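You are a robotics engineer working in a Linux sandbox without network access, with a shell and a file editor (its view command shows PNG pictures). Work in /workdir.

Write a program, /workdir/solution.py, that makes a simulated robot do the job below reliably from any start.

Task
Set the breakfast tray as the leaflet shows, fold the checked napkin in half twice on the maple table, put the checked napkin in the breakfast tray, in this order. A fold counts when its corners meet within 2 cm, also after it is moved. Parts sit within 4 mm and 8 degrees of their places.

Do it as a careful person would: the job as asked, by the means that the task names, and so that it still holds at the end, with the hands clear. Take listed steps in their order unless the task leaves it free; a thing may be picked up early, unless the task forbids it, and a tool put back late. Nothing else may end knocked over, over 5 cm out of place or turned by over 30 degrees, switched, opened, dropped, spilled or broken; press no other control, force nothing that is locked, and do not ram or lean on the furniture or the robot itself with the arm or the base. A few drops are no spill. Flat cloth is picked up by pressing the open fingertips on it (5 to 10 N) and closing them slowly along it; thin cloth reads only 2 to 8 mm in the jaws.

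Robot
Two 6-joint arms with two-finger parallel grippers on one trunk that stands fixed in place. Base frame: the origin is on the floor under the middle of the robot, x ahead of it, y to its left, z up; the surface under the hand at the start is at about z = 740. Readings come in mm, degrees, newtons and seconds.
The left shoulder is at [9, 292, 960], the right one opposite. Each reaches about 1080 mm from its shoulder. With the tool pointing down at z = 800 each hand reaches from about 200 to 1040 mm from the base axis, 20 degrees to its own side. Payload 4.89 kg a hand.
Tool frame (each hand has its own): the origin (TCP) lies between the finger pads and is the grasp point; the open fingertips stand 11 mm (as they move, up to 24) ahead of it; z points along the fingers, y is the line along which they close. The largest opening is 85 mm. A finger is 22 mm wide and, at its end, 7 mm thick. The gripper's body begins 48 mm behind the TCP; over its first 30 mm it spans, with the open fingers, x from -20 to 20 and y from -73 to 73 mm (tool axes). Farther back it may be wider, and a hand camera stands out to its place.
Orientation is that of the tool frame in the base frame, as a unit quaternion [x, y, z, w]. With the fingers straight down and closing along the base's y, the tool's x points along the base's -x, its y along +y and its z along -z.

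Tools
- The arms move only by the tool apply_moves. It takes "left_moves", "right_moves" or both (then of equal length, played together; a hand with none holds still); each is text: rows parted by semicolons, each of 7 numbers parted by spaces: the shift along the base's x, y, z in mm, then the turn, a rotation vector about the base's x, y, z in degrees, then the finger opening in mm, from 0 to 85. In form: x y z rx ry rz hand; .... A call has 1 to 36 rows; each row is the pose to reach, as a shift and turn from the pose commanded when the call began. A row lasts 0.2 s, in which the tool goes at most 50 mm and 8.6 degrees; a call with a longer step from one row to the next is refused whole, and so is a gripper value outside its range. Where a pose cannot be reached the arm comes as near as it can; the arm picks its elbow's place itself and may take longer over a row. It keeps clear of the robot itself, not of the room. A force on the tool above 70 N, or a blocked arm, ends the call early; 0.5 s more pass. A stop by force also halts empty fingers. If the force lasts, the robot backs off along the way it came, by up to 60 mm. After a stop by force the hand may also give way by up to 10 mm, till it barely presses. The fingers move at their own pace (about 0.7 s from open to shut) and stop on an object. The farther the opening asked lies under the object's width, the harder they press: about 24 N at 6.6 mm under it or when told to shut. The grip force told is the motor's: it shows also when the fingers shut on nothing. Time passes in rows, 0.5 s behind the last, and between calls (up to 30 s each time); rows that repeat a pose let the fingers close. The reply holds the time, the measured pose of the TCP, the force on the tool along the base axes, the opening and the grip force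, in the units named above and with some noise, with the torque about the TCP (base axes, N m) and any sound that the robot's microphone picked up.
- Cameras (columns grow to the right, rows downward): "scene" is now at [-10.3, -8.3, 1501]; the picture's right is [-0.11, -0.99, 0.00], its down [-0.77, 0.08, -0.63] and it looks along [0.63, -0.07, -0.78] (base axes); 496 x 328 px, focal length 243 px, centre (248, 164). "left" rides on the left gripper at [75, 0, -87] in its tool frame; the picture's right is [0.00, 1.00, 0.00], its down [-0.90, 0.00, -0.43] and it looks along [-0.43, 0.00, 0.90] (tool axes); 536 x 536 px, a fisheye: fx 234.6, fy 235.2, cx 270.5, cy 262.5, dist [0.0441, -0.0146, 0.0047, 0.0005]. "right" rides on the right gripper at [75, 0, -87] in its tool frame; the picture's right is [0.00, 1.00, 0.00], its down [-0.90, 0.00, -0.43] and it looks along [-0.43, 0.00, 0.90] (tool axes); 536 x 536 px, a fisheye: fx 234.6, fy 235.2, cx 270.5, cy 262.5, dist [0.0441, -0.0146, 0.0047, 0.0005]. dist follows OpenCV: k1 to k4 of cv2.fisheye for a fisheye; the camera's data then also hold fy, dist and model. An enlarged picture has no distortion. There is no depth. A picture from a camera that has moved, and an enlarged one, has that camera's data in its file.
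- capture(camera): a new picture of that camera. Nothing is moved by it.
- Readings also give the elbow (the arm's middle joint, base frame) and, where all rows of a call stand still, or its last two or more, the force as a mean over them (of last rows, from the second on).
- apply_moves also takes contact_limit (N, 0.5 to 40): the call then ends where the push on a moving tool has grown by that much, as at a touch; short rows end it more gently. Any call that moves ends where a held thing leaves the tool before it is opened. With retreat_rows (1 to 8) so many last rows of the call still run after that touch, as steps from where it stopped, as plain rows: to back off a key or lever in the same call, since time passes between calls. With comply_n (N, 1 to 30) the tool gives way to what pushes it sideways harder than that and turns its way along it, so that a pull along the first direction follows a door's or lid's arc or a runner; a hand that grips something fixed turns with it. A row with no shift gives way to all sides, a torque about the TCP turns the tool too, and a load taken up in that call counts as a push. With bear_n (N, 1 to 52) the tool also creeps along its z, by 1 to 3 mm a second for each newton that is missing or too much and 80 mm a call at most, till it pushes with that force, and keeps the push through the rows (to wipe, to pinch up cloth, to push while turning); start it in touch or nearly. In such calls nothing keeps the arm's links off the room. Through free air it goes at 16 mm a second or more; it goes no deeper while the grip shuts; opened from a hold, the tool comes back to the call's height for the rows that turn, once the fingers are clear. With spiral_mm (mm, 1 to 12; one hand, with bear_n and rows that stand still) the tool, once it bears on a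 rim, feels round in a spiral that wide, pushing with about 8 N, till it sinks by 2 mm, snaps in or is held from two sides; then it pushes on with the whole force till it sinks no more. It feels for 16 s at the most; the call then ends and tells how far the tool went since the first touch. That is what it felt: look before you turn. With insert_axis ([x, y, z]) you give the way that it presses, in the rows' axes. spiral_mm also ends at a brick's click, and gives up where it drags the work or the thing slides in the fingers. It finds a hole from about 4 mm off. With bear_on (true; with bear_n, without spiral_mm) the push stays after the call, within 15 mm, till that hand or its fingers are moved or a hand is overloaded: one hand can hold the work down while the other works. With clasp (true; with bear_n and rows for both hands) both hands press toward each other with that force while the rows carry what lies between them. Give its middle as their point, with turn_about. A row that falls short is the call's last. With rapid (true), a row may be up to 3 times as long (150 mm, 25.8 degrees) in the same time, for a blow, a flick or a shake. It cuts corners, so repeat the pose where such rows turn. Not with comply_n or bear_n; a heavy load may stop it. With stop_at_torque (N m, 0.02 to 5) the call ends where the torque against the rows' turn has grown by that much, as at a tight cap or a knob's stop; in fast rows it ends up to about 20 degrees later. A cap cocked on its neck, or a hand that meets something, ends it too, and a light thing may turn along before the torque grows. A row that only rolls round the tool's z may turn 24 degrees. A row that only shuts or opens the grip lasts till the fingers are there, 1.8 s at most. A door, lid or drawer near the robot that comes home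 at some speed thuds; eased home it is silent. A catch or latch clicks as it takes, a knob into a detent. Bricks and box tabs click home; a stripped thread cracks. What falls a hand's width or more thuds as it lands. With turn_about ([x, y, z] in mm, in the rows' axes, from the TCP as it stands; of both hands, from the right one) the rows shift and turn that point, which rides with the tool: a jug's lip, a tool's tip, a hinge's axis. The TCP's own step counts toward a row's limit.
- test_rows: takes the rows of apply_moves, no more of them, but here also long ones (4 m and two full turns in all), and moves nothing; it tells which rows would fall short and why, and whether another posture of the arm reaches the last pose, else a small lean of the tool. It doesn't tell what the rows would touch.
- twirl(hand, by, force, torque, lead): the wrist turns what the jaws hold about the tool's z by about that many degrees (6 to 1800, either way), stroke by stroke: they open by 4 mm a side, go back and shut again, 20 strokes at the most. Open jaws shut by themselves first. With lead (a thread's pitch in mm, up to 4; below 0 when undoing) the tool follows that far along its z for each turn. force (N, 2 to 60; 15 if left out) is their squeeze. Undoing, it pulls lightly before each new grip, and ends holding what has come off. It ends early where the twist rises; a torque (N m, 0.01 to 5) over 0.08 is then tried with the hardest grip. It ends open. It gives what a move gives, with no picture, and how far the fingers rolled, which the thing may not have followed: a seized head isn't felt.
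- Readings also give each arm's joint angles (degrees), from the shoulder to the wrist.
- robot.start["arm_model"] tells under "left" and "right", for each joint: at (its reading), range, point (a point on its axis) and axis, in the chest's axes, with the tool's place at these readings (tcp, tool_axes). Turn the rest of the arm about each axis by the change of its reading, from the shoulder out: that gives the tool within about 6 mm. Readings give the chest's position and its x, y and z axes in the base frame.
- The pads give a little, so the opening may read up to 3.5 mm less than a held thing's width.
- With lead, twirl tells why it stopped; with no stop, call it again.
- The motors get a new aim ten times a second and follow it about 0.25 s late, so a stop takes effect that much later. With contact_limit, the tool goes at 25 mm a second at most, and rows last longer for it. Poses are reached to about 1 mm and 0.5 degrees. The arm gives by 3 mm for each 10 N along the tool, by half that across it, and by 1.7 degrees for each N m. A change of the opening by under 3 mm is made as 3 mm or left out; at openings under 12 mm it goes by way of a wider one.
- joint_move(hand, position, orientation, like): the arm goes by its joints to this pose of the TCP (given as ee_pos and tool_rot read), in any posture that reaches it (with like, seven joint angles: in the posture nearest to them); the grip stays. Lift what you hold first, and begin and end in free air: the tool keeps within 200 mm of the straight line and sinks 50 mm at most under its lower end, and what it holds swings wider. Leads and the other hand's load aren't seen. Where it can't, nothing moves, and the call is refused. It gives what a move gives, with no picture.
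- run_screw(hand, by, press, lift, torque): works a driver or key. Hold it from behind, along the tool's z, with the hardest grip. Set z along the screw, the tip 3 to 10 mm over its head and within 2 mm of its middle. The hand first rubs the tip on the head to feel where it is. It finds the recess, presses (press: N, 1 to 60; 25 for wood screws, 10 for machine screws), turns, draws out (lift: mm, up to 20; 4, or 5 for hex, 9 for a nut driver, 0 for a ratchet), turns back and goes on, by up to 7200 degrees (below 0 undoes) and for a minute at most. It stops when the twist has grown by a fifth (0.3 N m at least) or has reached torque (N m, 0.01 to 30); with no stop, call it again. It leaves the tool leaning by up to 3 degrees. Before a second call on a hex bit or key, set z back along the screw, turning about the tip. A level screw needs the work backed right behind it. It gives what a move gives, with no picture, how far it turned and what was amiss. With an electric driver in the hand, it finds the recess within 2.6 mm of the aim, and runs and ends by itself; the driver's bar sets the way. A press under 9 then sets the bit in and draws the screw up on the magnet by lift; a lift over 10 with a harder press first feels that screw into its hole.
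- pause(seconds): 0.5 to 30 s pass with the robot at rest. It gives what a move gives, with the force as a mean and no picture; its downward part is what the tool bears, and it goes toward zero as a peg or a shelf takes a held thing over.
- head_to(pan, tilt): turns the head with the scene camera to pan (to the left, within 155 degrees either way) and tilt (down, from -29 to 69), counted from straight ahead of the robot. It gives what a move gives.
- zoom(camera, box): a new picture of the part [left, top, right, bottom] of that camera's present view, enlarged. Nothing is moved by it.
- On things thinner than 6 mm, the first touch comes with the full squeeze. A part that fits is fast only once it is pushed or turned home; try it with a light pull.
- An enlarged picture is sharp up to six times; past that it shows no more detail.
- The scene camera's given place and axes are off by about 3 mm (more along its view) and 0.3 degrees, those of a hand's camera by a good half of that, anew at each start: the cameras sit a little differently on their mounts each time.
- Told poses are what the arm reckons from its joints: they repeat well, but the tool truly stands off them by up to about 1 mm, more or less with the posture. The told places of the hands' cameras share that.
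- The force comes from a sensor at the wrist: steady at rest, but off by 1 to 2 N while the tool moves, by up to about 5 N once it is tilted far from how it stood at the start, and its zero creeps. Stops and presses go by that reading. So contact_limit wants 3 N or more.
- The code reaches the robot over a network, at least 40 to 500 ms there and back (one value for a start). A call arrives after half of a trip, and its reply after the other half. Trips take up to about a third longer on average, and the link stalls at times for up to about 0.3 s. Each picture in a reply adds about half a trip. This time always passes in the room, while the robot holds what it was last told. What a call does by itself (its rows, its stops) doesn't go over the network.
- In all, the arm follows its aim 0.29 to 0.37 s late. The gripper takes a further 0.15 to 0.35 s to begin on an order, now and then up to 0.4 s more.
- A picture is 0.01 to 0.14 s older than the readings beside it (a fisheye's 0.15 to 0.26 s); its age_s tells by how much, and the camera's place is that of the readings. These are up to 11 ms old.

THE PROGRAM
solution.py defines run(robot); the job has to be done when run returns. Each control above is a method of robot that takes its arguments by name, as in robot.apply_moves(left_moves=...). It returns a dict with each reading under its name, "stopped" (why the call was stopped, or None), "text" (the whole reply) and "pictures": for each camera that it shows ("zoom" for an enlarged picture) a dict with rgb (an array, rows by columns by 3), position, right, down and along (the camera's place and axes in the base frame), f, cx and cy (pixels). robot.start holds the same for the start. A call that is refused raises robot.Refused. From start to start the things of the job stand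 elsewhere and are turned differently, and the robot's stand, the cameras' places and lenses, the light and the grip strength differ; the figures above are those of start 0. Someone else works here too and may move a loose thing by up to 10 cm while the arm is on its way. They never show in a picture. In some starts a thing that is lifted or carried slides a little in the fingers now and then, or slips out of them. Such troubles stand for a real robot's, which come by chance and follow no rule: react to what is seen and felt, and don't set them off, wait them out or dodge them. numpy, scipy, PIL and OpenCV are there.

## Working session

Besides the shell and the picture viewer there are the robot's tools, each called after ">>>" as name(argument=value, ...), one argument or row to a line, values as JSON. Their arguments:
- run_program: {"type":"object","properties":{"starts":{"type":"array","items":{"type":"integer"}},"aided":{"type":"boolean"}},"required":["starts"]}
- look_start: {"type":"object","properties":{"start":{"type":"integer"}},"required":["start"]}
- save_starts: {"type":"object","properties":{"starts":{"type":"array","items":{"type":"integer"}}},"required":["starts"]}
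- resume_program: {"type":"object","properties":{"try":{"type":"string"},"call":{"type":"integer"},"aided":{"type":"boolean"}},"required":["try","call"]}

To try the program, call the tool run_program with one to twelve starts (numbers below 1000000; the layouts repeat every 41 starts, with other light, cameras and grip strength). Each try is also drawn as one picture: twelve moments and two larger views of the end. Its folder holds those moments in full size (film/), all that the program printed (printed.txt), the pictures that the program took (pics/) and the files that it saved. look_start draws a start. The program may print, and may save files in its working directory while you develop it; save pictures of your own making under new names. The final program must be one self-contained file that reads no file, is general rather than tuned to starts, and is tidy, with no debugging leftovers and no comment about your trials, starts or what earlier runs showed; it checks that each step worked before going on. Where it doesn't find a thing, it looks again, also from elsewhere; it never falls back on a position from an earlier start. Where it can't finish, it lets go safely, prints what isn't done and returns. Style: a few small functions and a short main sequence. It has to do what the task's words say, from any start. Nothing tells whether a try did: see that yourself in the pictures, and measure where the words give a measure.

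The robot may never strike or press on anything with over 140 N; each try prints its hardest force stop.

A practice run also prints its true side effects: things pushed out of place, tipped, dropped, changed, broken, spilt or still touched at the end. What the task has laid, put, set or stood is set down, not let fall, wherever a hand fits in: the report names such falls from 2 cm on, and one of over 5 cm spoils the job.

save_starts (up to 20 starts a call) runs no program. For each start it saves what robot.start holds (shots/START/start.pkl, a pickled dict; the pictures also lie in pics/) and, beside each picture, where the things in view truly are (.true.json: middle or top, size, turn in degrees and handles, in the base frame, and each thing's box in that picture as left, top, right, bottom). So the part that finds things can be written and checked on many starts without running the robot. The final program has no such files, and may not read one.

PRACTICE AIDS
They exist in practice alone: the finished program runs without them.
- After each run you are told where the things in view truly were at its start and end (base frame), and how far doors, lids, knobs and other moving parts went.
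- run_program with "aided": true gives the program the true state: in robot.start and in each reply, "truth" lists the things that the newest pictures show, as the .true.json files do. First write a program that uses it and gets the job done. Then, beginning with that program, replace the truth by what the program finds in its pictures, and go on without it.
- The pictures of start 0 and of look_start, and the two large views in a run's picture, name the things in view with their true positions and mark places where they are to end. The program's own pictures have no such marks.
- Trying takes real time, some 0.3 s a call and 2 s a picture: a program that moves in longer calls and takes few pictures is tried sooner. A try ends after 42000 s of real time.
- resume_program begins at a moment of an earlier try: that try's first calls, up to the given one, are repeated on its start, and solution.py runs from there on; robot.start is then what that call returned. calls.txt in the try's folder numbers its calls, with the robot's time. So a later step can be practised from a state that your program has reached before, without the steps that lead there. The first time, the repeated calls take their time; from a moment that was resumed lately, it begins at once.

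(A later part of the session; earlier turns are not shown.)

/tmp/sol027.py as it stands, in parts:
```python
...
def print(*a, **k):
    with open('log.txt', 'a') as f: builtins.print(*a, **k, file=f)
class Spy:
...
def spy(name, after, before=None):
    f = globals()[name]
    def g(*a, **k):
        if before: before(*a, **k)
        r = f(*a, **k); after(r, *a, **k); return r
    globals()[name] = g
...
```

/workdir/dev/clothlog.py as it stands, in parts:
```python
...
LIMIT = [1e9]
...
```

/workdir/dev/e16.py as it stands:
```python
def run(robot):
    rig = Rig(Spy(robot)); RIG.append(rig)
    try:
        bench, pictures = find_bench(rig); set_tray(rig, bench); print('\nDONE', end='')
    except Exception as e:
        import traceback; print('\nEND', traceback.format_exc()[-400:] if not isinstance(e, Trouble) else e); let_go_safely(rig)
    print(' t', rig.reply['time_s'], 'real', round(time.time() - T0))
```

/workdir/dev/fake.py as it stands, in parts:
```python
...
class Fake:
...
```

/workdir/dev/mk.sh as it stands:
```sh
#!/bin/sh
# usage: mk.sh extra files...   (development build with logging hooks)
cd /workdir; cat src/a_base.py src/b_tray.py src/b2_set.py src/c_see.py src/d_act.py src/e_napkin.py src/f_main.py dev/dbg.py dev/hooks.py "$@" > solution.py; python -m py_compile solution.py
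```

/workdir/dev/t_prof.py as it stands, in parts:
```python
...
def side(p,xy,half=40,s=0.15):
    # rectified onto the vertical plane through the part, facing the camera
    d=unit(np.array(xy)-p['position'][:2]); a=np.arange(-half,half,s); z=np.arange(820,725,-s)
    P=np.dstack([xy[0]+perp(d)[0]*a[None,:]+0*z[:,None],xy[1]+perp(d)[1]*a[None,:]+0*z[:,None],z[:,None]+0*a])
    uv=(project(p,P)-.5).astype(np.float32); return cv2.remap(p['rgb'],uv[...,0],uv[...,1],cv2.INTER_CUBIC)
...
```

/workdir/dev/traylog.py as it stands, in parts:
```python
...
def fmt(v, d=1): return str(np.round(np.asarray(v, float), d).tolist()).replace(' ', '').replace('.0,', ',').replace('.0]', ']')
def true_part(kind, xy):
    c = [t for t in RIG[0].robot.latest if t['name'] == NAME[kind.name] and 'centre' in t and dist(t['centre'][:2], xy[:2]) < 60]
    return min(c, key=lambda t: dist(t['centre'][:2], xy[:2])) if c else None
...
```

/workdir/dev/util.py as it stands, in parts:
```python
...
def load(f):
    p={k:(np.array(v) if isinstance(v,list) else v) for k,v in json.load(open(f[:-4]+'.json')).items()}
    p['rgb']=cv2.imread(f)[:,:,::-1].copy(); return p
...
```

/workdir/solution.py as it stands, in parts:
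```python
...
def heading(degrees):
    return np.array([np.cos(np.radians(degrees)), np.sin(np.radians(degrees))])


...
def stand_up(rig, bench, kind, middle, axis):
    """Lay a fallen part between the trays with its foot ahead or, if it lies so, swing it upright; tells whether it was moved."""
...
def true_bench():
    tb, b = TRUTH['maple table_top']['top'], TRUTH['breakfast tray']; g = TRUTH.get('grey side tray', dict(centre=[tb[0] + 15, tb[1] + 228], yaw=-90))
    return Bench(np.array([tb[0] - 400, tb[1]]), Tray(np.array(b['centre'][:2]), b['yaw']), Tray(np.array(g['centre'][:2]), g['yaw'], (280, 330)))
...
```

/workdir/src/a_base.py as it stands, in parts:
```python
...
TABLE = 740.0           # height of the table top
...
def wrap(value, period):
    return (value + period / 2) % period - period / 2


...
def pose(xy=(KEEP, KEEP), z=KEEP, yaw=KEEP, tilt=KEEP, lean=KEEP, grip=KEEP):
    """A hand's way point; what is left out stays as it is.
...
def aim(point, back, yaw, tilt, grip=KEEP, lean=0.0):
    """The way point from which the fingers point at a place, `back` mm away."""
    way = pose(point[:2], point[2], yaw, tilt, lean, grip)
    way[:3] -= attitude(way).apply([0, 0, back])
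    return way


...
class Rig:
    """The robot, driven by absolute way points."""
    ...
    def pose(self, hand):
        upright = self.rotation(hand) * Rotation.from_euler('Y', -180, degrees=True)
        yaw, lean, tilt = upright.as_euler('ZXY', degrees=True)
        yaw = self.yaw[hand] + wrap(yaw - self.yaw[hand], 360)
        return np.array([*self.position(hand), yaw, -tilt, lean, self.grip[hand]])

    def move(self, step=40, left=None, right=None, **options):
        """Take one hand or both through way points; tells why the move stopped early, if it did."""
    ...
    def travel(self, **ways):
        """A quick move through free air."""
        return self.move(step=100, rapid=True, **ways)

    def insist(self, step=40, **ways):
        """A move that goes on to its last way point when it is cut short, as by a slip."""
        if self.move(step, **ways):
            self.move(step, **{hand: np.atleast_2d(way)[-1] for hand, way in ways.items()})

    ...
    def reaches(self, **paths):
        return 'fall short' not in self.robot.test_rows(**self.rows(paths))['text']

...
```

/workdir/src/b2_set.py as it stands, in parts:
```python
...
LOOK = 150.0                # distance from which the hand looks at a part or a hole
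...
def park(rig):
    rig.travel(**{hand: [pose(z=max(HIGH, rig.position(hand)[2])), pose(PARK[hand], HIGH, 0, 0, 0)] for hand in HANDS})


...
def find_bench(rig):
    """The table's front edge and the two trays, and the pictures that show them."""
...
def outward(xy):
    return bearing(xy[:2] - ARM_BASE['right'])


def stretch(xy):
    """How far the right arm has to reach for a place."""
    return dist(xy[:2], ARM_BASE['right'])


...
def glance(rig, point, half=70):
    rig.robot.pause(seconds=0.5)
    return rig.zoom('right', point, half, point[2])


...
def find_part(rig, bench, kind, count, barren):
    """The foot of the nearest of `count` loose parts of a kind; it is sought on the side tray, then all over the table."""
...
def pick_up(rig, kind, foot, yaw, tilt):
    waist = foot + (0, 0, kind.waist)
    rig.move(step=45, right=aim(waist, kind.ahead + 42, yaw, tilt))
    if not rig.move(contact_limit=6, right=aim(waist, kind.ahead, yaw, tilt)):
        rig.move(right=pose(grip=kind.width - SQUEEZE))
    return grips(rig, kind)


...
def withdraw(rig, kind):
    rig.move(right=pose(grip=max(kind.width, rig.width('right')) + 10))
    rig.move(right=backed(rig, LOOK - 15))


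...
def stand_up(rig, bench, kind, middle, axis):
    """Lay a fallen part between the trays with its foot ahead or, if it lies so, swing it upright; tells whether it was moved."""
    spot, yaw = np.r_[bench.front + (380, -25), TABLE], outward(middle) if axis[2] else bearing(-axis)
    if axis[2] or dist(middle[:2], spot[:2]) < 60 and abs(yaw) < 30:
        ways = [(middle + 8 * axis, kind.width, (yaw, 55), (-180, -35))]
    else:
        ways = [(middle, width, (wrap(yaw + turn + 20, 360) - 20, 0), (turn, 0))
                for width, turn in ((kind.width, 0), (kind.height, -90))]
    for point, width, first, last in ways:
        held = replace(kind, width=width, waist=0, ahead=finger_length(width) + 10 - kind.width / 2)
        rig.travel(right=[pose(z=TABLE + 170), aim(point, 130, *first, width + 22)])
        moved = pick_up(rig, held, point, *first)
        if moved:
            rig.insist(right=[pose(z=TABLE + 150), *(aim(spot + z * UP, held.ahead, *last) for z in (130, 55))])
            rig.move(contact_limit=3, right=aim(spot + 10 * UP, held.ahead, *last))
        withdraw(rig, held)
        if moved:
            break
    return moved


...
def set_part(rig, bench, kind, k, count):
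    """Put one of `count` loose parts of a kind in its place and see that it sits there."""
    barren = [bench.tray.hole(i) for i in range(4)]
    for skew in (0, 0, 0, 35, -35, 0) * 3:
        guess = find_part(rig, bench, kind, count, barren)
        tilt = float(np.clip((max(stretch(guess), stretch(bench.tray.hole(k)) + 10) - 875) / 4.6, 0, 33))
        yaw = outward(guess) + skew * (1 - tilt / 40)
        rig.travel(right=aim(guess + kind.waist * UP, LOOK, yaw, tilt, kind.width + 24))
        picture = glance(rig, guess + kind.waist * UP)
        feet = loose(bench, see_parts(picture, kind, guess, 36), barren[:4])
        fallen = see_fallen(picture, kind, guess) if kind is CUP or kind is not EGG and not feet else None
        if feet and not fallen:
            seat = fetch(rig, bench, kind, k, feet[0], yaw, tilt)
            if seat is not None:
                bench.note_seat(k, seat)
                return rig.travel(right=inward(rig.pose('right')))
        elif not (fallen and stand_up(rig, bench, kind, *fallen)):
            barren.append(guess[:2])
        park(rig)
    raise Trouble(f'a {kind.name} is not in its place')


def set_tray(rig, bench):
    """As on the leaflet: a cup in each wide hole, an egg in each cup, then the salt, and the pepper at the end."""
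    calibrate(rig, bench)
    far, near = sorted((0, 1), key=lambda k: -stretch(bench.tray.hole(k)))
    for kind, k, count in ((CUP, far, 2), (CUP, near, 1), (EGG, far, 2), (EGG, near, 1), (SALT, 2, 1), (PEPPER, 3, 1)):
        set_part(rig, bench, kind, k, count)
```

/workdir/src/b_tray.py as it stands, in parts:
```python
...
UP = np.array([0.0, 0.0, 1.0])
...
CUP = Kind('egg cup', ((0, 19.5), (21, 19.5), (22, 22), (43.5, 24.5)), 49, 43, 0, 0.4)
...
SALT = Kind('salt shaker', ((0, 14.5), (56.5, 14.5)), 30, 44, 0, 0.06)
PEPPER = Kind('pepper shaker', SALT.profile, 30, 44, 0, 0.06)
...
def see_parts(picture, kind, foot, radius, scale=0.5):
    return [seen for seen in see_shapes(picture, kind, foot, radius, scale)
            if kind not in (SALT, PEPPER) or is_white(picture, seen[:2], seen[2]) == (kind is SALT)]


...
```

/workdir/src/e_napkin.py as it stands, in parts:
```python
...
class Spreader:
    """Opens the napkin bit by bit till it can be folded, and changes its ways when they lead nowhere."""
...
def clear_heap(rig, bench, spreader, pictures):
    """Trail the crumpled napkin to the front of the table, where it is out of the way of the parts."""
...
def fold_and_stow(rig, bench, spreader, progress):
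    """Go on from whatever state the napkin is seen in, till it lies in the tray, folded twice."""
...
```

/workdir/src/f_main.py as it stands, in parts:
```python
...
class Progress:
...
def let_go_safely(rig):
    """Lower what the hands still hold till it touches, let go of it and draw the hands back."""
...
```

```bash
cd /workdir && cat > dev/e22.py <<'EOF'
class Enough(Exception): pass
def topple(r, rig, bench):
    D = np.random.default_rng(int(abs(rig.robot.start['right_ee_pos'][0] * 10))); kind = (CUP, SALT, PEPPER, CUP, SALT)[D.integers(5)]
    guess = find_part(rig, bench, kind, 2 if kind is CUP else 1, []); tilt = float(np.clip((stretch(guess) - 875) / 4.6, 0, 33)); yaw = outward(guess)
    rig.travel(right=aim(guess + kind.waist * UP, LOOK, yaw, tilt, kind.width + 24))
    feet = see_parts(glance(rig, guess + kind.waist * UP), kind, guess, 32)
    if feet and pick_up(rig, kind, feet[0], yaw, tilt):
        for _ in range(9):
            spot = np.r_[bench.front + (D.uniform(330, 450), D.uniform(-50, 0)), TABLE]; a = outward(spot) + D.uniform(-130, 130)
            ways = [pose(z=900), aim(spot + 150 * UP, 0, outward(spot), 0), aim(spot + 130 * UP, 0, a, tilt + 58 - min(tilt, 5) if tilt < 10 else 64), None]
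            ways[3] = ways[2] - [0, 0, 70, 0, 0, 0, 0]
            if rig.reaches(right=ways[1:]): break
        rig.insist(right=ways); rig.move(contact_limit=3, right=pose(z=TABLE + 25)); print(f' TOPPLE yaw {a:.0f}', end='')
    withdraw(rig, kind); park(rig)
spy('calibrate', topple)
def _fallen(r, picture, kind, ground):
    t = true_part(kind, ground); print(' fallen', r and (fmt(r[0][:2] - t['centre'][:2]) if t else '?'), r and fmt(r[1], 2), t and (t.get('tilt'), t.get('yaw')), end='')
spy('see_fallen', _fallen)
spy('stand_up', lambda r, rig, *a: print(' moved', r, f't {rig.reply["time_s"]:.0f}', end=''))
def run(robot):
    import traceback
    rig, progress = Rig(Spy(robot)), Progress(); RIG.append(rig)
    def failed(e): print('\nEND', traceback.format_exc()[-900:] if not isinstance(e, (Trouble, Enough)) else repr(e)); let_go_safely(rig)
    try:
        bench, pictures = find_bench(rig); spreader = Spreader(rig, bench)
        clear_heap(rig, bench, spreader, pictures)
        try: set_tray(rig, bench)
        except Exception as e: failed(e)
        print('\nTRAY t', rig.reply['time_s'], 'real', round(time.time() - T0), end=''); LIMIT[0] = rig.reply['time_s'] + 560
        fold_and_stow(rig, bench, spreader, progress); park(rig); print('\nDONE', end='')
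    except Exception as e: failed(e)
    print(' t', rig.reply['time_s'], 'real', round(time.time() - T0))
EOF
cat dev/fake.py; sh dev/mk.sh dev/traylog.py dev/clothlog.py dev/e22.py && python dev/dry.py 0 2>&1 | tail -30 | cut -c1-260
```

```text
"""kinematic stand-in to catch typos: python dev/fake.py START"""
import sys,pickle,json,os,numpy as np,importlib.util,tempfile
from scipy.spatial.transform import Rotation as Rot
sys.path.insert(0,'/workdir/dev'); from kin import Arm
class Fake:
    class Refused(Exception): pass
    def __init__(s,n):
        s.start=pickle.load(open(f'/workdir/shots/{n}/start.pkl','rb')); s.r=dict(s.start); s.r["stopped"]=None; s.r["right_ft_force"]=[0,0,0]
        s.start['truth']=json.load(open(f'/workdir/shots/{n}/pics/000_scene.true.json'))['things']
        s.arm={h:Arm(s.start['arm_model'][h],np.array([0,0,960.])) for h in ('left','right')}; s.q={h:s.arm[h].q0.copy() for h in s.arm}
        s.mount={h:(np.array(s.r[h+'_ee_pos']),Rot.from_quat(s.r[h+'_tool_rot'])) for h in s.arm}; s.scene=None
    def apply_moves(s,**k):
        r=dict(s.r)
        for h in s.arm:
            if h+'_moves' not in k: continue
            T=np.array([[float(v) for v in row.split()] for row in k[h+'_moves'].split(';')]); assert len(T)<=36
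            p0,R0=np.array(r[h+'_ee_pos']),Rot.from_quat(r[h+'_tool_rot']); p,R=p0,R0; m=3 if k.get('rapid') else 1
            for t in T:
                p1,R1=p0+t[:3],Rot.from_rotvec(t[3:6],degrees=True)*R0
                assert np.linalg.norm(p1-p)<=50*m and np.degrees((R1*R.inv()).magnitude())<=8.6*m and 0<=t[6]<=85,(t,k); p,R=p1,R1
                q,ok=s.arm[h].ik(p,R.as_matrix(),s.q[h])
                if ok: s.q[h]=q
                if not ok or (q<s.arm[h].lim[:,0]).any() or (q>s.arm[h].lim[:,1]).any(): print('UNREACHABLE',h,p.round(),ok,np.degrees(q).round())
            if 'contact_limit' in k and p[0]>340: p[2]=max(p[2],765)
            r[h+'_ee_pos'],r[h+'_tool_rot'],r[h+'_gripper_width']=list(p),list(R.as_quat()),t[6]+4
        r['time_s']=round(r['time_s']+len(T)*.2+.7,1); s.r=r; return r
    def pause(s,seconds): return s.r
    def head_to(s,**k): return s.r
    def test_rows(s,**k): return dict(text='')
    def pic(s,camera):
        p=dict(s.start['pictures'][camera])
        if s.scene and camera!='scene': p=s.scene(s,camera)
        elif camera!='scene': p=dict(s.start['pictures']['scene'])
        return p
    def capture(s,camera): return dict(s.r,pictures={camera:s.start['pictures'][camera]})
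    def zoom(s,camera,box):
        assert box[0]<box[2] and box[1]<box[3],box
        return dict(s.r,pictures={'zoom':s.pic(camera)})
def square(centre,yaw,size=(293,293),edge=332):
    """a drawn top view of a flat napkin"""
    n=1600; a=(np.arange(n)-n/2); X=700-a[:,None]+0*a; Y=-100-a[None,:]+0*a[:,None]; c,s_=np.cos(np.radians(yaw)),np.sin(np.radians(yaw))
    u=(X-centre[0])*c+(Y-centre[1])*s_+size[0]/2; v=-(X-centre[0])*s_+(Y-centre[1])*c+size[1]/2
    k=((np.cos((u-4.4)*2*np.pi/33.5)>0)*1+(np.cos((v-4.4)*2*np.pi/33.5)>0))/2
    col=np.array([185,170,150.])*(1-k[...,None])+np.array([175,125,45.])*k[...,None]
    im=np.where(((u>0)&(u<size[0])&(v>0)&(v<size[1]))[...,None],col,np.array([180,142,100.]))+np.random.randn(n,n,3)*2
    return dict(rgb=im.clip(0,255).astype(np.uint8),position=np.array([700,-100,100742.]),right=np.array([0,-1.,0]),down=np.array([-1.,0,0]),along=np.array([0,0,-1.]),f=1e5,cx=n/2,cy=n/2)
if __name__=='__main__':
    spec=importlib.util.spec_from_file_location('sol','/workdir/solution.py'); m=importlib.util.module_from_spec(spec); spec.loader.exec_module(m)
    os.chdir(tempfile.mkdtemp()); f=Fake(int(sys.argv[1])); tb=[t for t in f.start['truth'] if t['name']=='maple table'][0]['top']
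    N=[t for t in f.start['truth'] if 'napkin' in t['name']][0]; e=tb[0]-390; y=max(tb[1]+45,-60); flat=square((e+190,y),0); strip=square((e+120,y),0,(146,293)); strip2=square((e+190,y),0,(293,146)); quad=square((e+120,y),3,(146,146)); heap=square(N['centre'],30,(120,120))
    def scene(s,c):
        t=open('log.txt').read() if os.path.exists('log.txt') else ''; n=t.count('FOLD'); xy=np.array(s.r['right_ee_pos'][:2])
        if 'trail' in t: m.TRUTH['checked napkin']=dict(m.TRUTH['checked napkin'],centre=[e+130,y,741])
        if n>=2: return quad if t.count('check')<2 else square((e-10+73-34,-230),0,(146,146)) if xy[0]<600 else square(xy-(50,0),20,(146,146))
        if n==1: return strip2 if 'check' in t else strip
        return heap if xy[0]>680 else flat
    f.scene=scene
    N['own_corners']=[[e+45,y-70,741]]*4
    m.see_edge=lambda top,g: g; m.Spy.keep=lambda s,r,k=m.Spy.keep: m.TRUTH or k(s,r); m.run(f)
    print(open('log.txt').read()[:3000])
side
(True, array([452., -45.])) ['swing']
corner
(False, array([508.89908102, 105.        ])) ['swing', 'swing', 'swing', 'swing', 'lay']
corner
(False, array([505.36047384, 105.        ])) ['swing', 'swing', 'swing', 'swing', 'lay']
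corner
(False, array([505.17026358, 105.        ])) ['swing', 'swing', 'swing', 'swing', 'lay']
trail
(False, array([452., -45.])) ['miss', 'miss', 'miss', 'trail']
UNREACHABLE right [ 502.  265. 1215.] False [ 48.  62. -14.  48.  90.  48.]
UNREACHABLE right [ 502.  265. 1215.] False [ 48.  62. -14.  48.  90.  48.]
fold2 (True, array([ 500., -115.]))
stow [ 694.56504607 -473.84153332]

look v0 call 5 t 2 real 1 open 0.2 top 66 [0, 0, 0, 0, 0, 0] a 0.99 box [291, 291] stray 0 [[0,0,1],[0,0,1],[0,0,1],[0,0,1]] pinch [np.float64(4.0), np.float64(4.0)] hold 263 p389 flaws [4, 3] turn -0/-0 >263 w [np.float64(4.0), np.float64(4.0)]
half v2 call 16 t 18 real 1 open 0.2 top 66 [0, 0, 0, 0, 0, 0] w [np.float64(4.0), np.float64(4.0)] seen [[4.0, 146.0], [3.0, -146.0]] true [[5,-70,1],[5,-70,1],[5,-70,1],[5,-70,1]]
 held t 21 w [np.float64(4.0), np.float64(4.0)] [0, 0, 0, 0, 0, 0] [[-27,-201,1],[-27,-201,1],[-27,-201,1],[-27,-201,1]] tip z 10 lean [-0.  0.] un [np.float64(4.0), np.float64(4.0)]
look v3 call 26 t 28 real 2 open 0.2 top 66 [0, 0, 0, 0, 0, 0] a 0.54 box [233, 198] stray 0 [[0,0,1],[0,0,1],[0,0,1],[0,0,1]] pinch [np.float64(4.0), np.float64(4.0)] un [np.float64(4.0), np.float64(4.0)] hold 144 p189 flaws [None, 3] turn 20/20 LAY
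look v4 call 42 t 56 real 2 open 0.2 top 66 [0, 0, 0, 0, 0, 0] a 0.54 box [199, 233] stray 0 [[0,0,1],[0,0,1],[0,0,1],[0,0,1]] pinch [np.float64(4.0), np.float64(4.0)] un [np.float64(4.0), np.float64(4.0)] hold 137 p186 flaws [None, 3] turn 50/50 LAY
look v5 call 58 t 84 real 3 open 0.2 top 66 [0, 0, 0, 0, 0, 0] a 0.54 box [233, 199] stray 0 [[0,0,1],[0,0,1],[0,0,1],[0,0,1]] pinch [np.float64(4.0), np.float64(4.0)] un [np.float64(4.0), np.float64(4.0)] hold 136 p189 flaws [None, 3] turn -30/-30 LAY
look v6 call 74 t 110 real 4 open 0.2 top 66 [0, 0, 0, 0, 0, 0] a 0.54 box [233, 199] stray 0 [[0,0,1],[0,0,1],[0,0,1],[0,0,1]] pinch [np.float64(4.0)] un [np.float64(4.0)] trail right
look v7 call 88 t 134 real 4 open 0.2 top 66 [0, 0, 0, 0, 0, 0] a 0.49 box [291, 143] stray 0 [[0,0,1],[0,0,1],[0,0,1],[0,0,1]]
 scooped t 143 w [np.float64(4.0), np.float64(89.0)] [0, 0, 0, 0, 0, 0] [[60,-252,1],[60,-252,1],[60,-252,1],[60,-252,1]] tip z 2 lean [-0. 55.] pinch [np.float64(4.0)]
half v9 call 104 t 162 real 5 open 0.2 top 66 [0, 0, 0, 0, 0, 0] w [np.float64(4.0), np.float64(4.0)] seen [[-9.0, 71.0], [-8.0, -72.0]] true [[-68,0,1],[-68,0,1],[-68,0,1],[-68,0,1]]
 held t 165 w [np.float64(4.0), np.float64(4.0)] [0, 0, 0, 0, 0, 0] [[-82,-63,1],[-82,-63,1],[-82,-63,1],[-82,-63,1]] tip z 11 lean [25. 45.] un [np.float64(4.0)]
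 slip t 170 w [np.float64(4.0), np.float64(46.0)] [0, 0, 0, 0, 0, 0] [[-82,-63,1],[-82,-63,1],[-82,-63,1],[-82,-63,1]] tip z 11 lean [25. 45.]
 slipped [0, 0, 0, 0, 0, 0] [[-82,-63,1],[-82,-63,1],[-82,-63,1],[-82,-63,1]] out [-1. -0.]
 scooped t 182 w [np.float64(18.0), np.float64(4.0)] [0, 0, 0, 0, 0, 
```

```bash
cd /workdir && cat > dev/dry2.py <<'EOF'
import sys,os,tempfile,importlib.util,numpy as np
sys.path.insert(0,'/workdir/dev'); from fake import *
spec=importlib.util.spec_from_file_location('sol','/workdir/solution.py'); m=importlib.util.module_from_spec(spec); spec.loader.exec_module(m)
for n in map(int,sys.argv[1:]):
    os.chdir(tempfile.mkdtemp()); f=Fake(n); m.RIG.clear(); m.TRUTH.clear(); rig=m.Rig(m.Spy(f)); m.RIG.append(rig); bench=m.true_bench(); m.park(rig); print(n,bench.front)
    for kind in (m.SALT,m.CUP):
        for a in (0,25,-25,90,150,175,-170,-90):
            for off in ((380,-25),(300,100)):
                m.stand_up(rig,bench,kind,np.r_[bench.front+off,755],-np.r_[m.heading(a),0]); m.park(rig)
        m.stand_up(rig,bench,kind,np.r_[bench.front+off,765],-m.UP); m.park(rig)
    m.see_parts=lambda p,k,foot,*a:[foot]; m.see_blots=lambda p,k:[bench.side.centre]
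    m.topple(None,rig,bench)
    print(open('log.txt').read()[-300:])
EOF
python dev/dry2.py 0 1 25 2>&1 | sort | uniq -c | sort -rn | head -20 | cut -c1-300; python dev/fake2.py 2 2>&1 | tail -5 | cut -c1-200
```

```text
      8 UNREACHABLE right [691. -15. 765.] True [ 27.  49.  97. 178. 105. 203.]
      8 UNREACHABLE right [ 691. -165.  765.] True [ 13.  44. 112. 190.  98. 191.]
      8 UNREACHABLE right [ 691. -115.  765.] True [ 18.  45. 108. 187. 100. 195.]
      8 UNREACHABLE right [ 620. -115. 1065.] True [ 21.   9. 107. 149. 102. 197.]
      8 UNREACHABLE right [ 620.  -15. 1065.] True [ 31.  17.  96. 144. 107. 206.]
      8 UNREACHABLE right [ 614. -165. 1065.] True [ 16.   5. 112. 151.  99. 193.]
      8 UNREACHABLE right [ 614. -115. 1065.] True [ 21.   8. 108. 149. 102. 198.]
      4 UNREACHABLE right [702. -15. 885.] True [ 22.  42.  70. 112.  90. 207.]
      4 UNREACHABLE right [702. -15. 885.] True [ 22.  42.  70. 112.  90. 192.]
      4 UNREACHABLE right [698. -15. 876.] True [ 27.  38.  96. 166. 105. 203.]
      4 UNREACHABLE right [698. -15. 839.] True [ 27.  42.  97. 170. 105. 203.]
      4 UNREACHABLE right [698. -15. 801.] True [ 27.  46.  97. 174. 105. 203.]
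      4 UNREACHABLE right [698. -15. 779.] True [ 27.  48.  96. 177. 105. 203.]
      4 UNREACHABLE right [698. -15. 765.] True [ 27.  50.  96. 178. 105. 203.]
      4 UNREACHABLE right [698. -15. 756.] True [ 27.  51.  96. 179. 105. 203.]
      4 UNREACHABLE right [691. -15. 885.] True [ 27.  37.  97. 165. 105. 203.]
      4 UNREACHABLE right [691. -15. 848.] True [ 27.  40.  97. 170. 105. 203.]
      4 UNREACHABLE right [691. -15. 810.] True [ 27.  44.  98. 174. 105. 203.]
      4 UNREACHABLE right [691. -15. 788.] True [ 27.  47.  98. 176. 105. 203.]
      4 UNREACHABLE right [678. -15. 793.] True [ 28.  45.  99. 177. 106. 203.]
    self.eye = np.asarray(pictures[0]['position'])
                          ~~~~~~~~^^^
TypeError: 'int' object is not subscriptable

 t 7.4 real 0
```

```bash
cd /workdir && cat dev/kin.py; python - <<'EOF'
import pickle
s=pickle.load(open('/workdir/shots/0/start.pkl','rb'))
for j in s['arm_model']['right']['joints'] if 'joints' in s['arm_model']['right'] else s['arm_model']['right']: print(j)
EOF
cat dev/e18.py | head -30
```

```text
import numpy as np
from scipy.spatial.transform import Rotation as Rot
class Arm:
    def __init__(s,m,chest):
        k=[0,1,3,4,5,6]
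        s.q0=np.radians(np.array(m['at'])[k]); s.lim=np.radians(np.array(m['range'])[k])
        s.pt=np.array(m['point'])[k]+chest; s.ax=np.array(m['axis'])[k]; s.ax/=np.linalg.norm(s.ax,axis=1)[:,None]
        s.tcp=np.array(m['tcp'])+chest; s.R0=Rot.from_matrix(np.array(m['tool_axes']).T).as_matrix()
    def fk(s,q):
        R=np.eye(3);t=np.zeros(3);P=[];A=[]
        for i in range(6):
            P.append(R@s.pt[i]+t);A.append(R@s.ax[i])
            Q=Rot.from_rotvec(s.ax[i]*(q[i]-s.q0[i])).as_matrix()
            t=t+R@(s.pt[i]-Q@s.pt[i]);R=R@Q
        return R@s.tcp+t,R@s.R0,np.array(P),np.array(A)
    def ik(s,p,R,q):
        q=q.copy()
        for it in range(60):
            p1,R1,P,A=s.fk(q)
            e=np.r_[p-p1,300*Rot.from_matrix(R@R1.T).as_rotvec()]
            if np.linalg.norm(e)<0.3: return q,True
            J=np.r_[np.cross(A,p1-P).T,300*A.T]
            d=np.linalg.solve(J.T@J+100*np.eye(6),J.T@e)
            q+=d*min(1,0.4/np.abs(d).max())
        return q,False
def tool(yaw,tilt=0):
    return Rot.from_euler('ZY',[yaw,180-tilt],degrees=True).as_matrix()
at
range
point
axis
slides
tcp
tool_axes
def run(robot):
    rig = Rig(robot); edge = 322 if rig.position('left')[0] else 372
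    rig.travel(**abreast(np.array([480., -50]), 263, 300))
    for edge in (322, 372):
      for span in (110, 135, 150):
        for side in (1, -1):
            for flip in (1, -1):
                final = 85 * side * flip; depth = edge + 60 + span / 2; start, end = np.array([depth, side * 250.]), np.array([depth, side * -170.]); middle = np.array([480., -50])
                steps = [abreast(middle, span, 300)] + [abreast(middle + k * (start - middle), span, 350, k * final) for k in (0.2, 0.4, 0.6, 0.8, 1)] + [abreast(start + k * (end - start), span, 350 - 340 * k, final) for k in (.2, .4, .6, .8, 1)]
                t = robot.test_rows(**rig.rows(together(steps)))['text']
                print(edge, span, side, final, t[:330].replace('\n', ' ') if 'fall short' in t else 'ok')
```

```bash
cd /workdir && python - <<'EOF'
import pickle
s=pickle.load(open('/workdir/shots/0/start.pkl','rb'))
print(s['arm_model']['right']['range'], s['arm_model']['right']['at'])
EOF
python dev/dry2.py 0 2>&1 | grep UNREACH | awk '{print $NF}' | sort | uniq -c | sort -k2 -n | head -30; cat runs/026_start*/log.txt 2>/dev/null | grep -i "joint" | head -5 | cut -c1-300
```

```text
[[-170.0, 170.0], [-95.0, 112.0], [0.0, 0.0], [2.0, 164.0], [-66.0, 273.0], [-170.0, 170.0], [-175.0, 175.0]] [-18.1, -5.57, 0.0, 110.39, 104.8, 89.93, -18.05]
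     10 176.]
      2 177.]
      4 178.]
      6 179.]
      4 180.]
      8 184.]
     23 185.]
      2 187.]
      2 188.]
      3 189.]
      7 190.]
      2 192.]
     50 195.]
     16 196.]
     45 197.]
     16 198.]
     21 200.]
      2 203.]
     21 212.]
tray [ 850. -550.] -180 -90 ['right hand would fall short: row 2 (row 2: joint 3 at its end (1 is at the shoulder); short by 150.0 mm and 28.0 degrees; no clear', 'right hand would fall short: row 2 (row 2: joint 3 at its end (1 is at the shoulder); short by 101.0 mm and 12.0 degrees; no clear']
tray [ 850. -550.] -135 -45 ['right hand would fall short: row 2 (row 2: joint 3 at its end (1 is at the shoulder); short by 103.0 mm and 18.0 degrees; no clear', 'right hand would fall short: row 2 (row 2: joint 3 at its end (1 is at the shoulder); short by 34.0 mm and 4.0 degrees; no clear p']
tray [ 850. -550.] 135 45 ['right hand would fall short: row 2 (row 2: joint 3 at its end (1 is at the shoulder); short by 106.0 mm and 18.0 degrees; no clear', 'right hand would fall short: row 2 (row 2: joint 3 at its end (1 is at the shoulder); short by 36.0 mm and 4.0 degrees; no clear p']
tray [ 900. -400.] -180 90 ['right hand would fall short: row 2 (row 2: joint 3 at its end (1 is at the shoulder); short by 194.0 mm and 36.0 degrees; no clear', 'right hand would fall short: row 2 (row 2: joint 3 at its end (1 is at the shoulder); short by 164.0 mm and 20.0 degrees; no clear']
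tray [ 900. -400.] -135 -45 ['right hand would fall short: row 2 (row 2: joint 3 at its end (1 is at the shoulder); short by 168.0 mm and 29.0 degrees; no clear', 'right hand would fall short: row 2 (row 2: joint 3 at its end (1 is at the shoulder); short by 119.0 mm and 13.0 degrees; no clear']
```

```bash
cd /workdir && python - <<'EOF'
p='src/b2_set.py'; s=open(p).read()
s=s.replace("(yaw, 55), (-180, -35))]","(yaw, 55), (outward(spot) - 170, -35))]")
s=s.replace("(wrap(yaw + turn + 20, 360) - 20, 0), (turn, 0))","(free + wrap(yaw + turn - free, 360), 0), (turn, 0))")
s=s.replace("""    else:
        ways = [(middle, width,""","""    else:
        free = outward(middle) - 11     # the heading from which the wrist turns equally far either way
        ways = [(middle, width,""")
open(p,'w').write(s)
EOF
sh dev/mk.sh dev/traylog.py dev/clothlog.py dev/e22.py; python dev/dry2.py 0 1 25 2>&1 | sort | uniq -c | sort -rn | head -20 | cut -c1-200; sh dev/mk.sh dev/traylog.py dev/e16.py;  python dev/fake2.py 2 2>&1 | tail -5 | cut -c1-200; sed -n '/^def stand_up/,/^def fetch/p' src/b2_set.py
```

```text
      4 UNREACHABLE right [ 702. -165.  885.] True [  10.   33.   85.  119.   90. -180.]
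      4 UNREACHABLE right [ 702. -115.  885.] True [  15.   36.   81.  117.   90. -175.]
      2 UNREACHABLE right [ 702. -165.  890.] True [  10.   33.   85.  118.   90. -180.]
      2 UNREACHABLE right [ 702. -165.  774.] True [  10.   42.   90.  132.   90. -180.]
      2 UNREACHABLE right [ 702. -115.  890.] True [  15.   35.   81.  116.   90. -175.]
      2 UNREACHABLE right [ 702. -115.  774.] True [  15.   44.   85.  130.   90. -175.]
      1 rue t 505 tilt 0 see ? w 47.5  moved True t 524 tilt 0 see ? w 47.5  moved True t 544 tilt 0 see ? w 47.5  moved True t 564 tilt 0 see ? w 47.5  moved True t 580 tilt 0 see ? w 47.5  moved Tru
      1 pepper t622 c312 found ? tilt 14 see ? w 28.5  TOPPLE yaw -26
      1 pepper t616 c312 found ? tilt 0 see ? w 28.5  TOPPLE yaw 35
      1 egg cu t615 c312 found [20,1] tilt 1 see [20,1] w 47.5  TOPPLE yaw 95
      1 UNREACHABLE right [ 702. -165.  859.] True [  10.   35.   87.  122.   90. -180.]
      1 UNREACHABLE right [ 702. -165.  851.] True [  10.   36.   87.  123.   90. -180.]
      1 UNREACHABLE right [ 702. -165.  850.] True [  10.   36.   87.  123.   90. -180.]
      1 UNREACHABLE right [ 702. -165.  845.] True [  10.   36.   87.  123.   90. -180.]
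      1 UNREACHABLE right [ 702. -165.  828.] True [  10.   37.   88.  126.   90. -180.]
      1 UNREACHABLE right [ 702. -165.  816.] True [  10.   38.   88.  127.   90. -180.]
      1 UNREACHABLE right [ 702. -165.  813.] True [  10.   39.   89.  127.   90. -180.]
      1 UNREACHABLE right [ 702. -165.  805.] True [  10.   39.   89.  128.   90. -180.]
      1 UNREACHABLE right [ 702. -165.  796.] True [  10.   40.   89.  129.   90. -180.]
      1 UNREACHABLE right [ 702. -165.  795.] True [  10.   40.   89.  129.   90. -180.]
egg cu t258 c203 found [0,0] tilt 0 see [7,3] w 48.0 
egg cu t276 c216 found [0,0] tilt 0 see [7,3] w 48.0 
egg cu t292 c229 found [0,0] tilt 0 see [7,3] w 48.0 
END a egg cup is not in its place
 t 314.2 real 21
def stand_up(rig, bench, kind, middle, axis):
    """Lay a fallen part between the trays with its foot ahead or, if it lies so, swing it upright; tells whether it was moved."""
    spot, yaw = np.r_[bench.front + (380, -25), TABLE], outward(middle) if axis[2] else bearing(-axis)
    if axis[2] or dist(middle[:2], spot[:2]) < 60 and abs(yaw) < 30:
        ways = [(middle + 8 * axis, kind.width, (yaw, 55), (outward(spot) - 170, -35))]
    else:
        free = outward(middle) - 11     # the heading from which the wrist turns equally far either way
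        ways = [(middle, width, (free + wrap(yaw + turn - free, 360), 0), (turn, 0))
                for width, turn in ((kind.width, 0), (kind.height, -90))]
    for point, width, first, last in ways:
        held = replace(kind, width=width, waist=0, ahead=finger_length(width) + 10 - kind.width / 2)
        rig.travel(right=[pose(z=TABLE + 170), aim(point, 130, *first, width + 22)])
        moved = pick_up(rig, held, point, *first)
        if moved:
            rig.insist(right=[pose(z=TABLE + 150), *(aim(spot + z * UP, held.ahead, *last) for z in (130, 55))])
            rig.move(contact_limit=3, right=aim(spot + 10 * UP, held.ahead, *last))
        withdraw(rig, held)
        if moved:
            break
    return moved


def fetch(rig, bench, kind, k, foot, yaw, tilt):
```

```bash
cd /workdir && sed -i "s/raise Trouble(f'a {kind.name} is not in its place')/raise Trouble(f'the {kind.name} does not come to its place')/" src/b2_set.py; for s in 0 1 5 7 10 13 16 20 22 25 29 33; do echo "== $s"; grep -h "scooped" runs/027_start$s/log.txt | cut -c1-150; done; tail -n 5 runs/027_start0/log.txt | cut -c1-300; tail -n 5 runs/027_start10/log.txt | cut -c1-300
```

```text
== 0
 scooped t 620 w [2.0, 84.4] [283, 17, 285, 6, 283, 285] [[-2,-15,13],[73,258,1],[56,262,1],[-7,-15,17]] tip z 2 lean [ 0. 50.] pinch [5.6]
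== 1
 scooped t 459 w [2.1, 85.1] [3, 282, 8, 285, 284, 283] [[53,264,1],[51,262,2],[-12,-12,17],[-5,-15,15]] tip z 3 lean [ 0. 50.] pinch [2.1]
 scooped t 529 w [85.1, 2.8] [4, 17, 5, 9, 13, 12] [[-8,10,12],[-5,8,10],[-9,20,21],[-9,16,18]] tip z 3 lean [ -1. -50.]
== 5
 scooped t 590 w [1.5, 84.7] [283, 14, 288, 10, 281, 290] [[4,-11,7],[75,263,1],[61,264,1],[-1,-17,13]] tip z 2 lean [ 0. 50.] pinch [1.9]
 scooped t 673 w [85.1, 3.7] [9, 16, 18, 18, 21, 22] [[-14,6,14],[-6,6,10],[1,20,15],[-14,20,25]] tip z 5 lean [  1. -51.]
== 7
 scooped t 382 w [2.1, 85.3] [5, 285, 5, 288, 287, 286] [[-3,-14,10],[-7,-11,11],[69,264,2],[74,263,1]] tip z 1 lean [ 0. 55.] pinch [1.6]
 NOT scooped t 469 w [85.3, 29.6] [9, 27, 5, 20, 21, 25] [[-15,32,3],[-12,39,8],[-6,14,-1],[-3,16,3]] tip z 110 lean [0. 0.]
 NOT scooped t 501 w [85.3, 29.9] [9, 27, 4, 21, 21, 25] [[-21,31,-2],[-17,38,2],[-10,13,-4],[-9,14,0]] tip z 110 lean [0. 0.]
 scooped t 537 w [85.3, 2.9] [9, 30, 4, 21, 24, 27] [[-16,16,19],[-12,23,23],[-8,-2,6],[-7,1,8]] tip z 4 lean [  1. -56.]
== 10
 scooped t 706 w [1.5, 85.2] [287, 4, 276, 13, 283, 279] [[71,265,3],[-2,-12,11],[-1,-9,8],[62,260,11]] tip z 2 lean [-0. 50.] pinch [1.5]
== 13
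 scooped t 596 w [1.9, 85.1] [3, 282, 12, 289, 280, 291] [[-7,-15,13],[-8,-17,15],[56,258,6],[65,265,8]] tip z 2 lean [-0. 55.] pinch [1.5]
 scooped t 678 w [85.1, 3.7] [2, 9, 13, 13, 8, 14] [[-10,17,18],[-10,18,20],[-3,16,14],[-11,6,12]] tip z 5 lean [  1. -56.]
== 16
 scooped t 506 w [1.9, 85.2] [282, 6, 287, 3, 284, 285] [[56,263,1],[-3,-13,12],[-7,-14,16],[58,265,2]] tip z 2 lean [ 0. 50.] pinch [2.5]
 scooped t 592 w [84.9, 3.7] [9, 5, 5, 5, 7, 4] [[-12,14,19],[-4,17,17],[-7,18,21],[-8,15,17]] tip z 5 lean [  0. -50.]
== 20
 scooped t 406 w [1.5, 84.7] [273, 19, 291, 22, 280, 283] [[-8,-8,10],[70,253,1],[55,265,1],[5,-22,0]] tip z 3 lean [ 0. 55.] pinch [4.4]
== 22
 scooped t 552 w [1.9, 85.1] [7, 285, 18, 271, 282, 274] [[53,261,5],[58,263,1],[-3,-15,13],[8,-6,2]] tip z 2 lean [ 0. 50.] pinch [1.5]
 scooped t 631 w [85.1, 3.0] [5, 10, 19, 12, 15, 13] [[0,18,15],[-4,16,16],[-13,12,19],[3,8,9]] tip z 5 lean [  1. -51.]
== 25
 scooped t 371 w [1.5, 84.5] [287, 14, 288, 7, 290, 284] [[-4,-18,16],[76,257,2],[64,264,2],[2,-17,12]] tip z 2 lean [ 0. 50.] pinch [2.0]
 NOT scooped t 437 w [85.2, 30.5] [12, 11, 8, 6, 13, 12] [[-23,35,2],[-12,37,-1],[-15,28,-6],[-22,31,-3]] tip z 110 lean [-0.  0.]
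 scooped t 462 w [85.2, 2.8] [13, 11, 7, 7, 13, 13] [[-14,13,20],[-3,14,13],[-9,5,11],[-14,8,15]] tip z 2 lean [  0. -50.]
== 29
 scooped t 599 w [1.9, 85.2] [286, 10, 283, 2, 283, 285] [[-7,-15,15],[61,262,1],[51,262,1],[-8,-14,16]] tip z 2 lean [ 0. 50.] pinch [1.9]
 scooped t 664 w [84.9, 3.7] [17, 12, 10, 6, 14, 16] [[-14,16,24],[-7,7,12],[-2,17,16],[-9,19,23]] tip z 6 lean [  0. -51.] [short: right : row 3, 4 (
== 33
 slipped [16, 18, 16, 4, 16, 18] [[-22,7,15],[-17,-7,8],[-15,10,1],[-19,9,16]] out [-1.   -0.02]
check v25 call 445 t 658 real 5661 open 0.25 top 16 [16, 18, 16, 4, 16, 18] a 0.26 box [149, 146] stray 2 [[-4,2,15],[1,-12,8],[3,5,1],[-1,4,16]] TRAY AGAIN
check v26 call 464 t 676 real 5810 open 0.26 top 15 [15, 19, 19, 2, 18, 17] a 0.26 box [149, 148] stray 3 [[-4,1,12],[5,-10,6],[2,5,-5],[-3,3,13]]
END Enough()
 t 678.8 real 5824
 slipped [8, 5, 8, 8, 10, 8] [[-10,5,1],[-13,3,8],[-18,3,7],[-15,-1,1]] out [-1.   -0.09]
check v25 call 470 t 745 real 6594 open 0.24 top 16 [8, 5, 8, 8, 10, 8] a 0.26 box [147, 148] stray 2 [[4,2,1],[1,0,8],[-4,0,7],[-1,-4,1]] TRAY AGAIN
check v26 call 489 t 765 real 6770 open 0.26 top 16 [11, 7, 10, 8, 13, 13] a 0.26 box [146, 149] stray 2 [[4,3,-7],[1,2,4],[-5,-1,1],[1,-4,-7]]
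END Enough()
 t 768.9 real 6780
```

```bash
cd /workdir && sh dev/mk.sh dev/traylog.py dev/clothlog.py dev/e22.py && mkdir -p old/src_028 && cp src/*.py old/src_028/ && cp solution.py /tmp/sol028.py && python -m pyflakes solution.py 2>/dev/null | head
```

```text
(no output)
```

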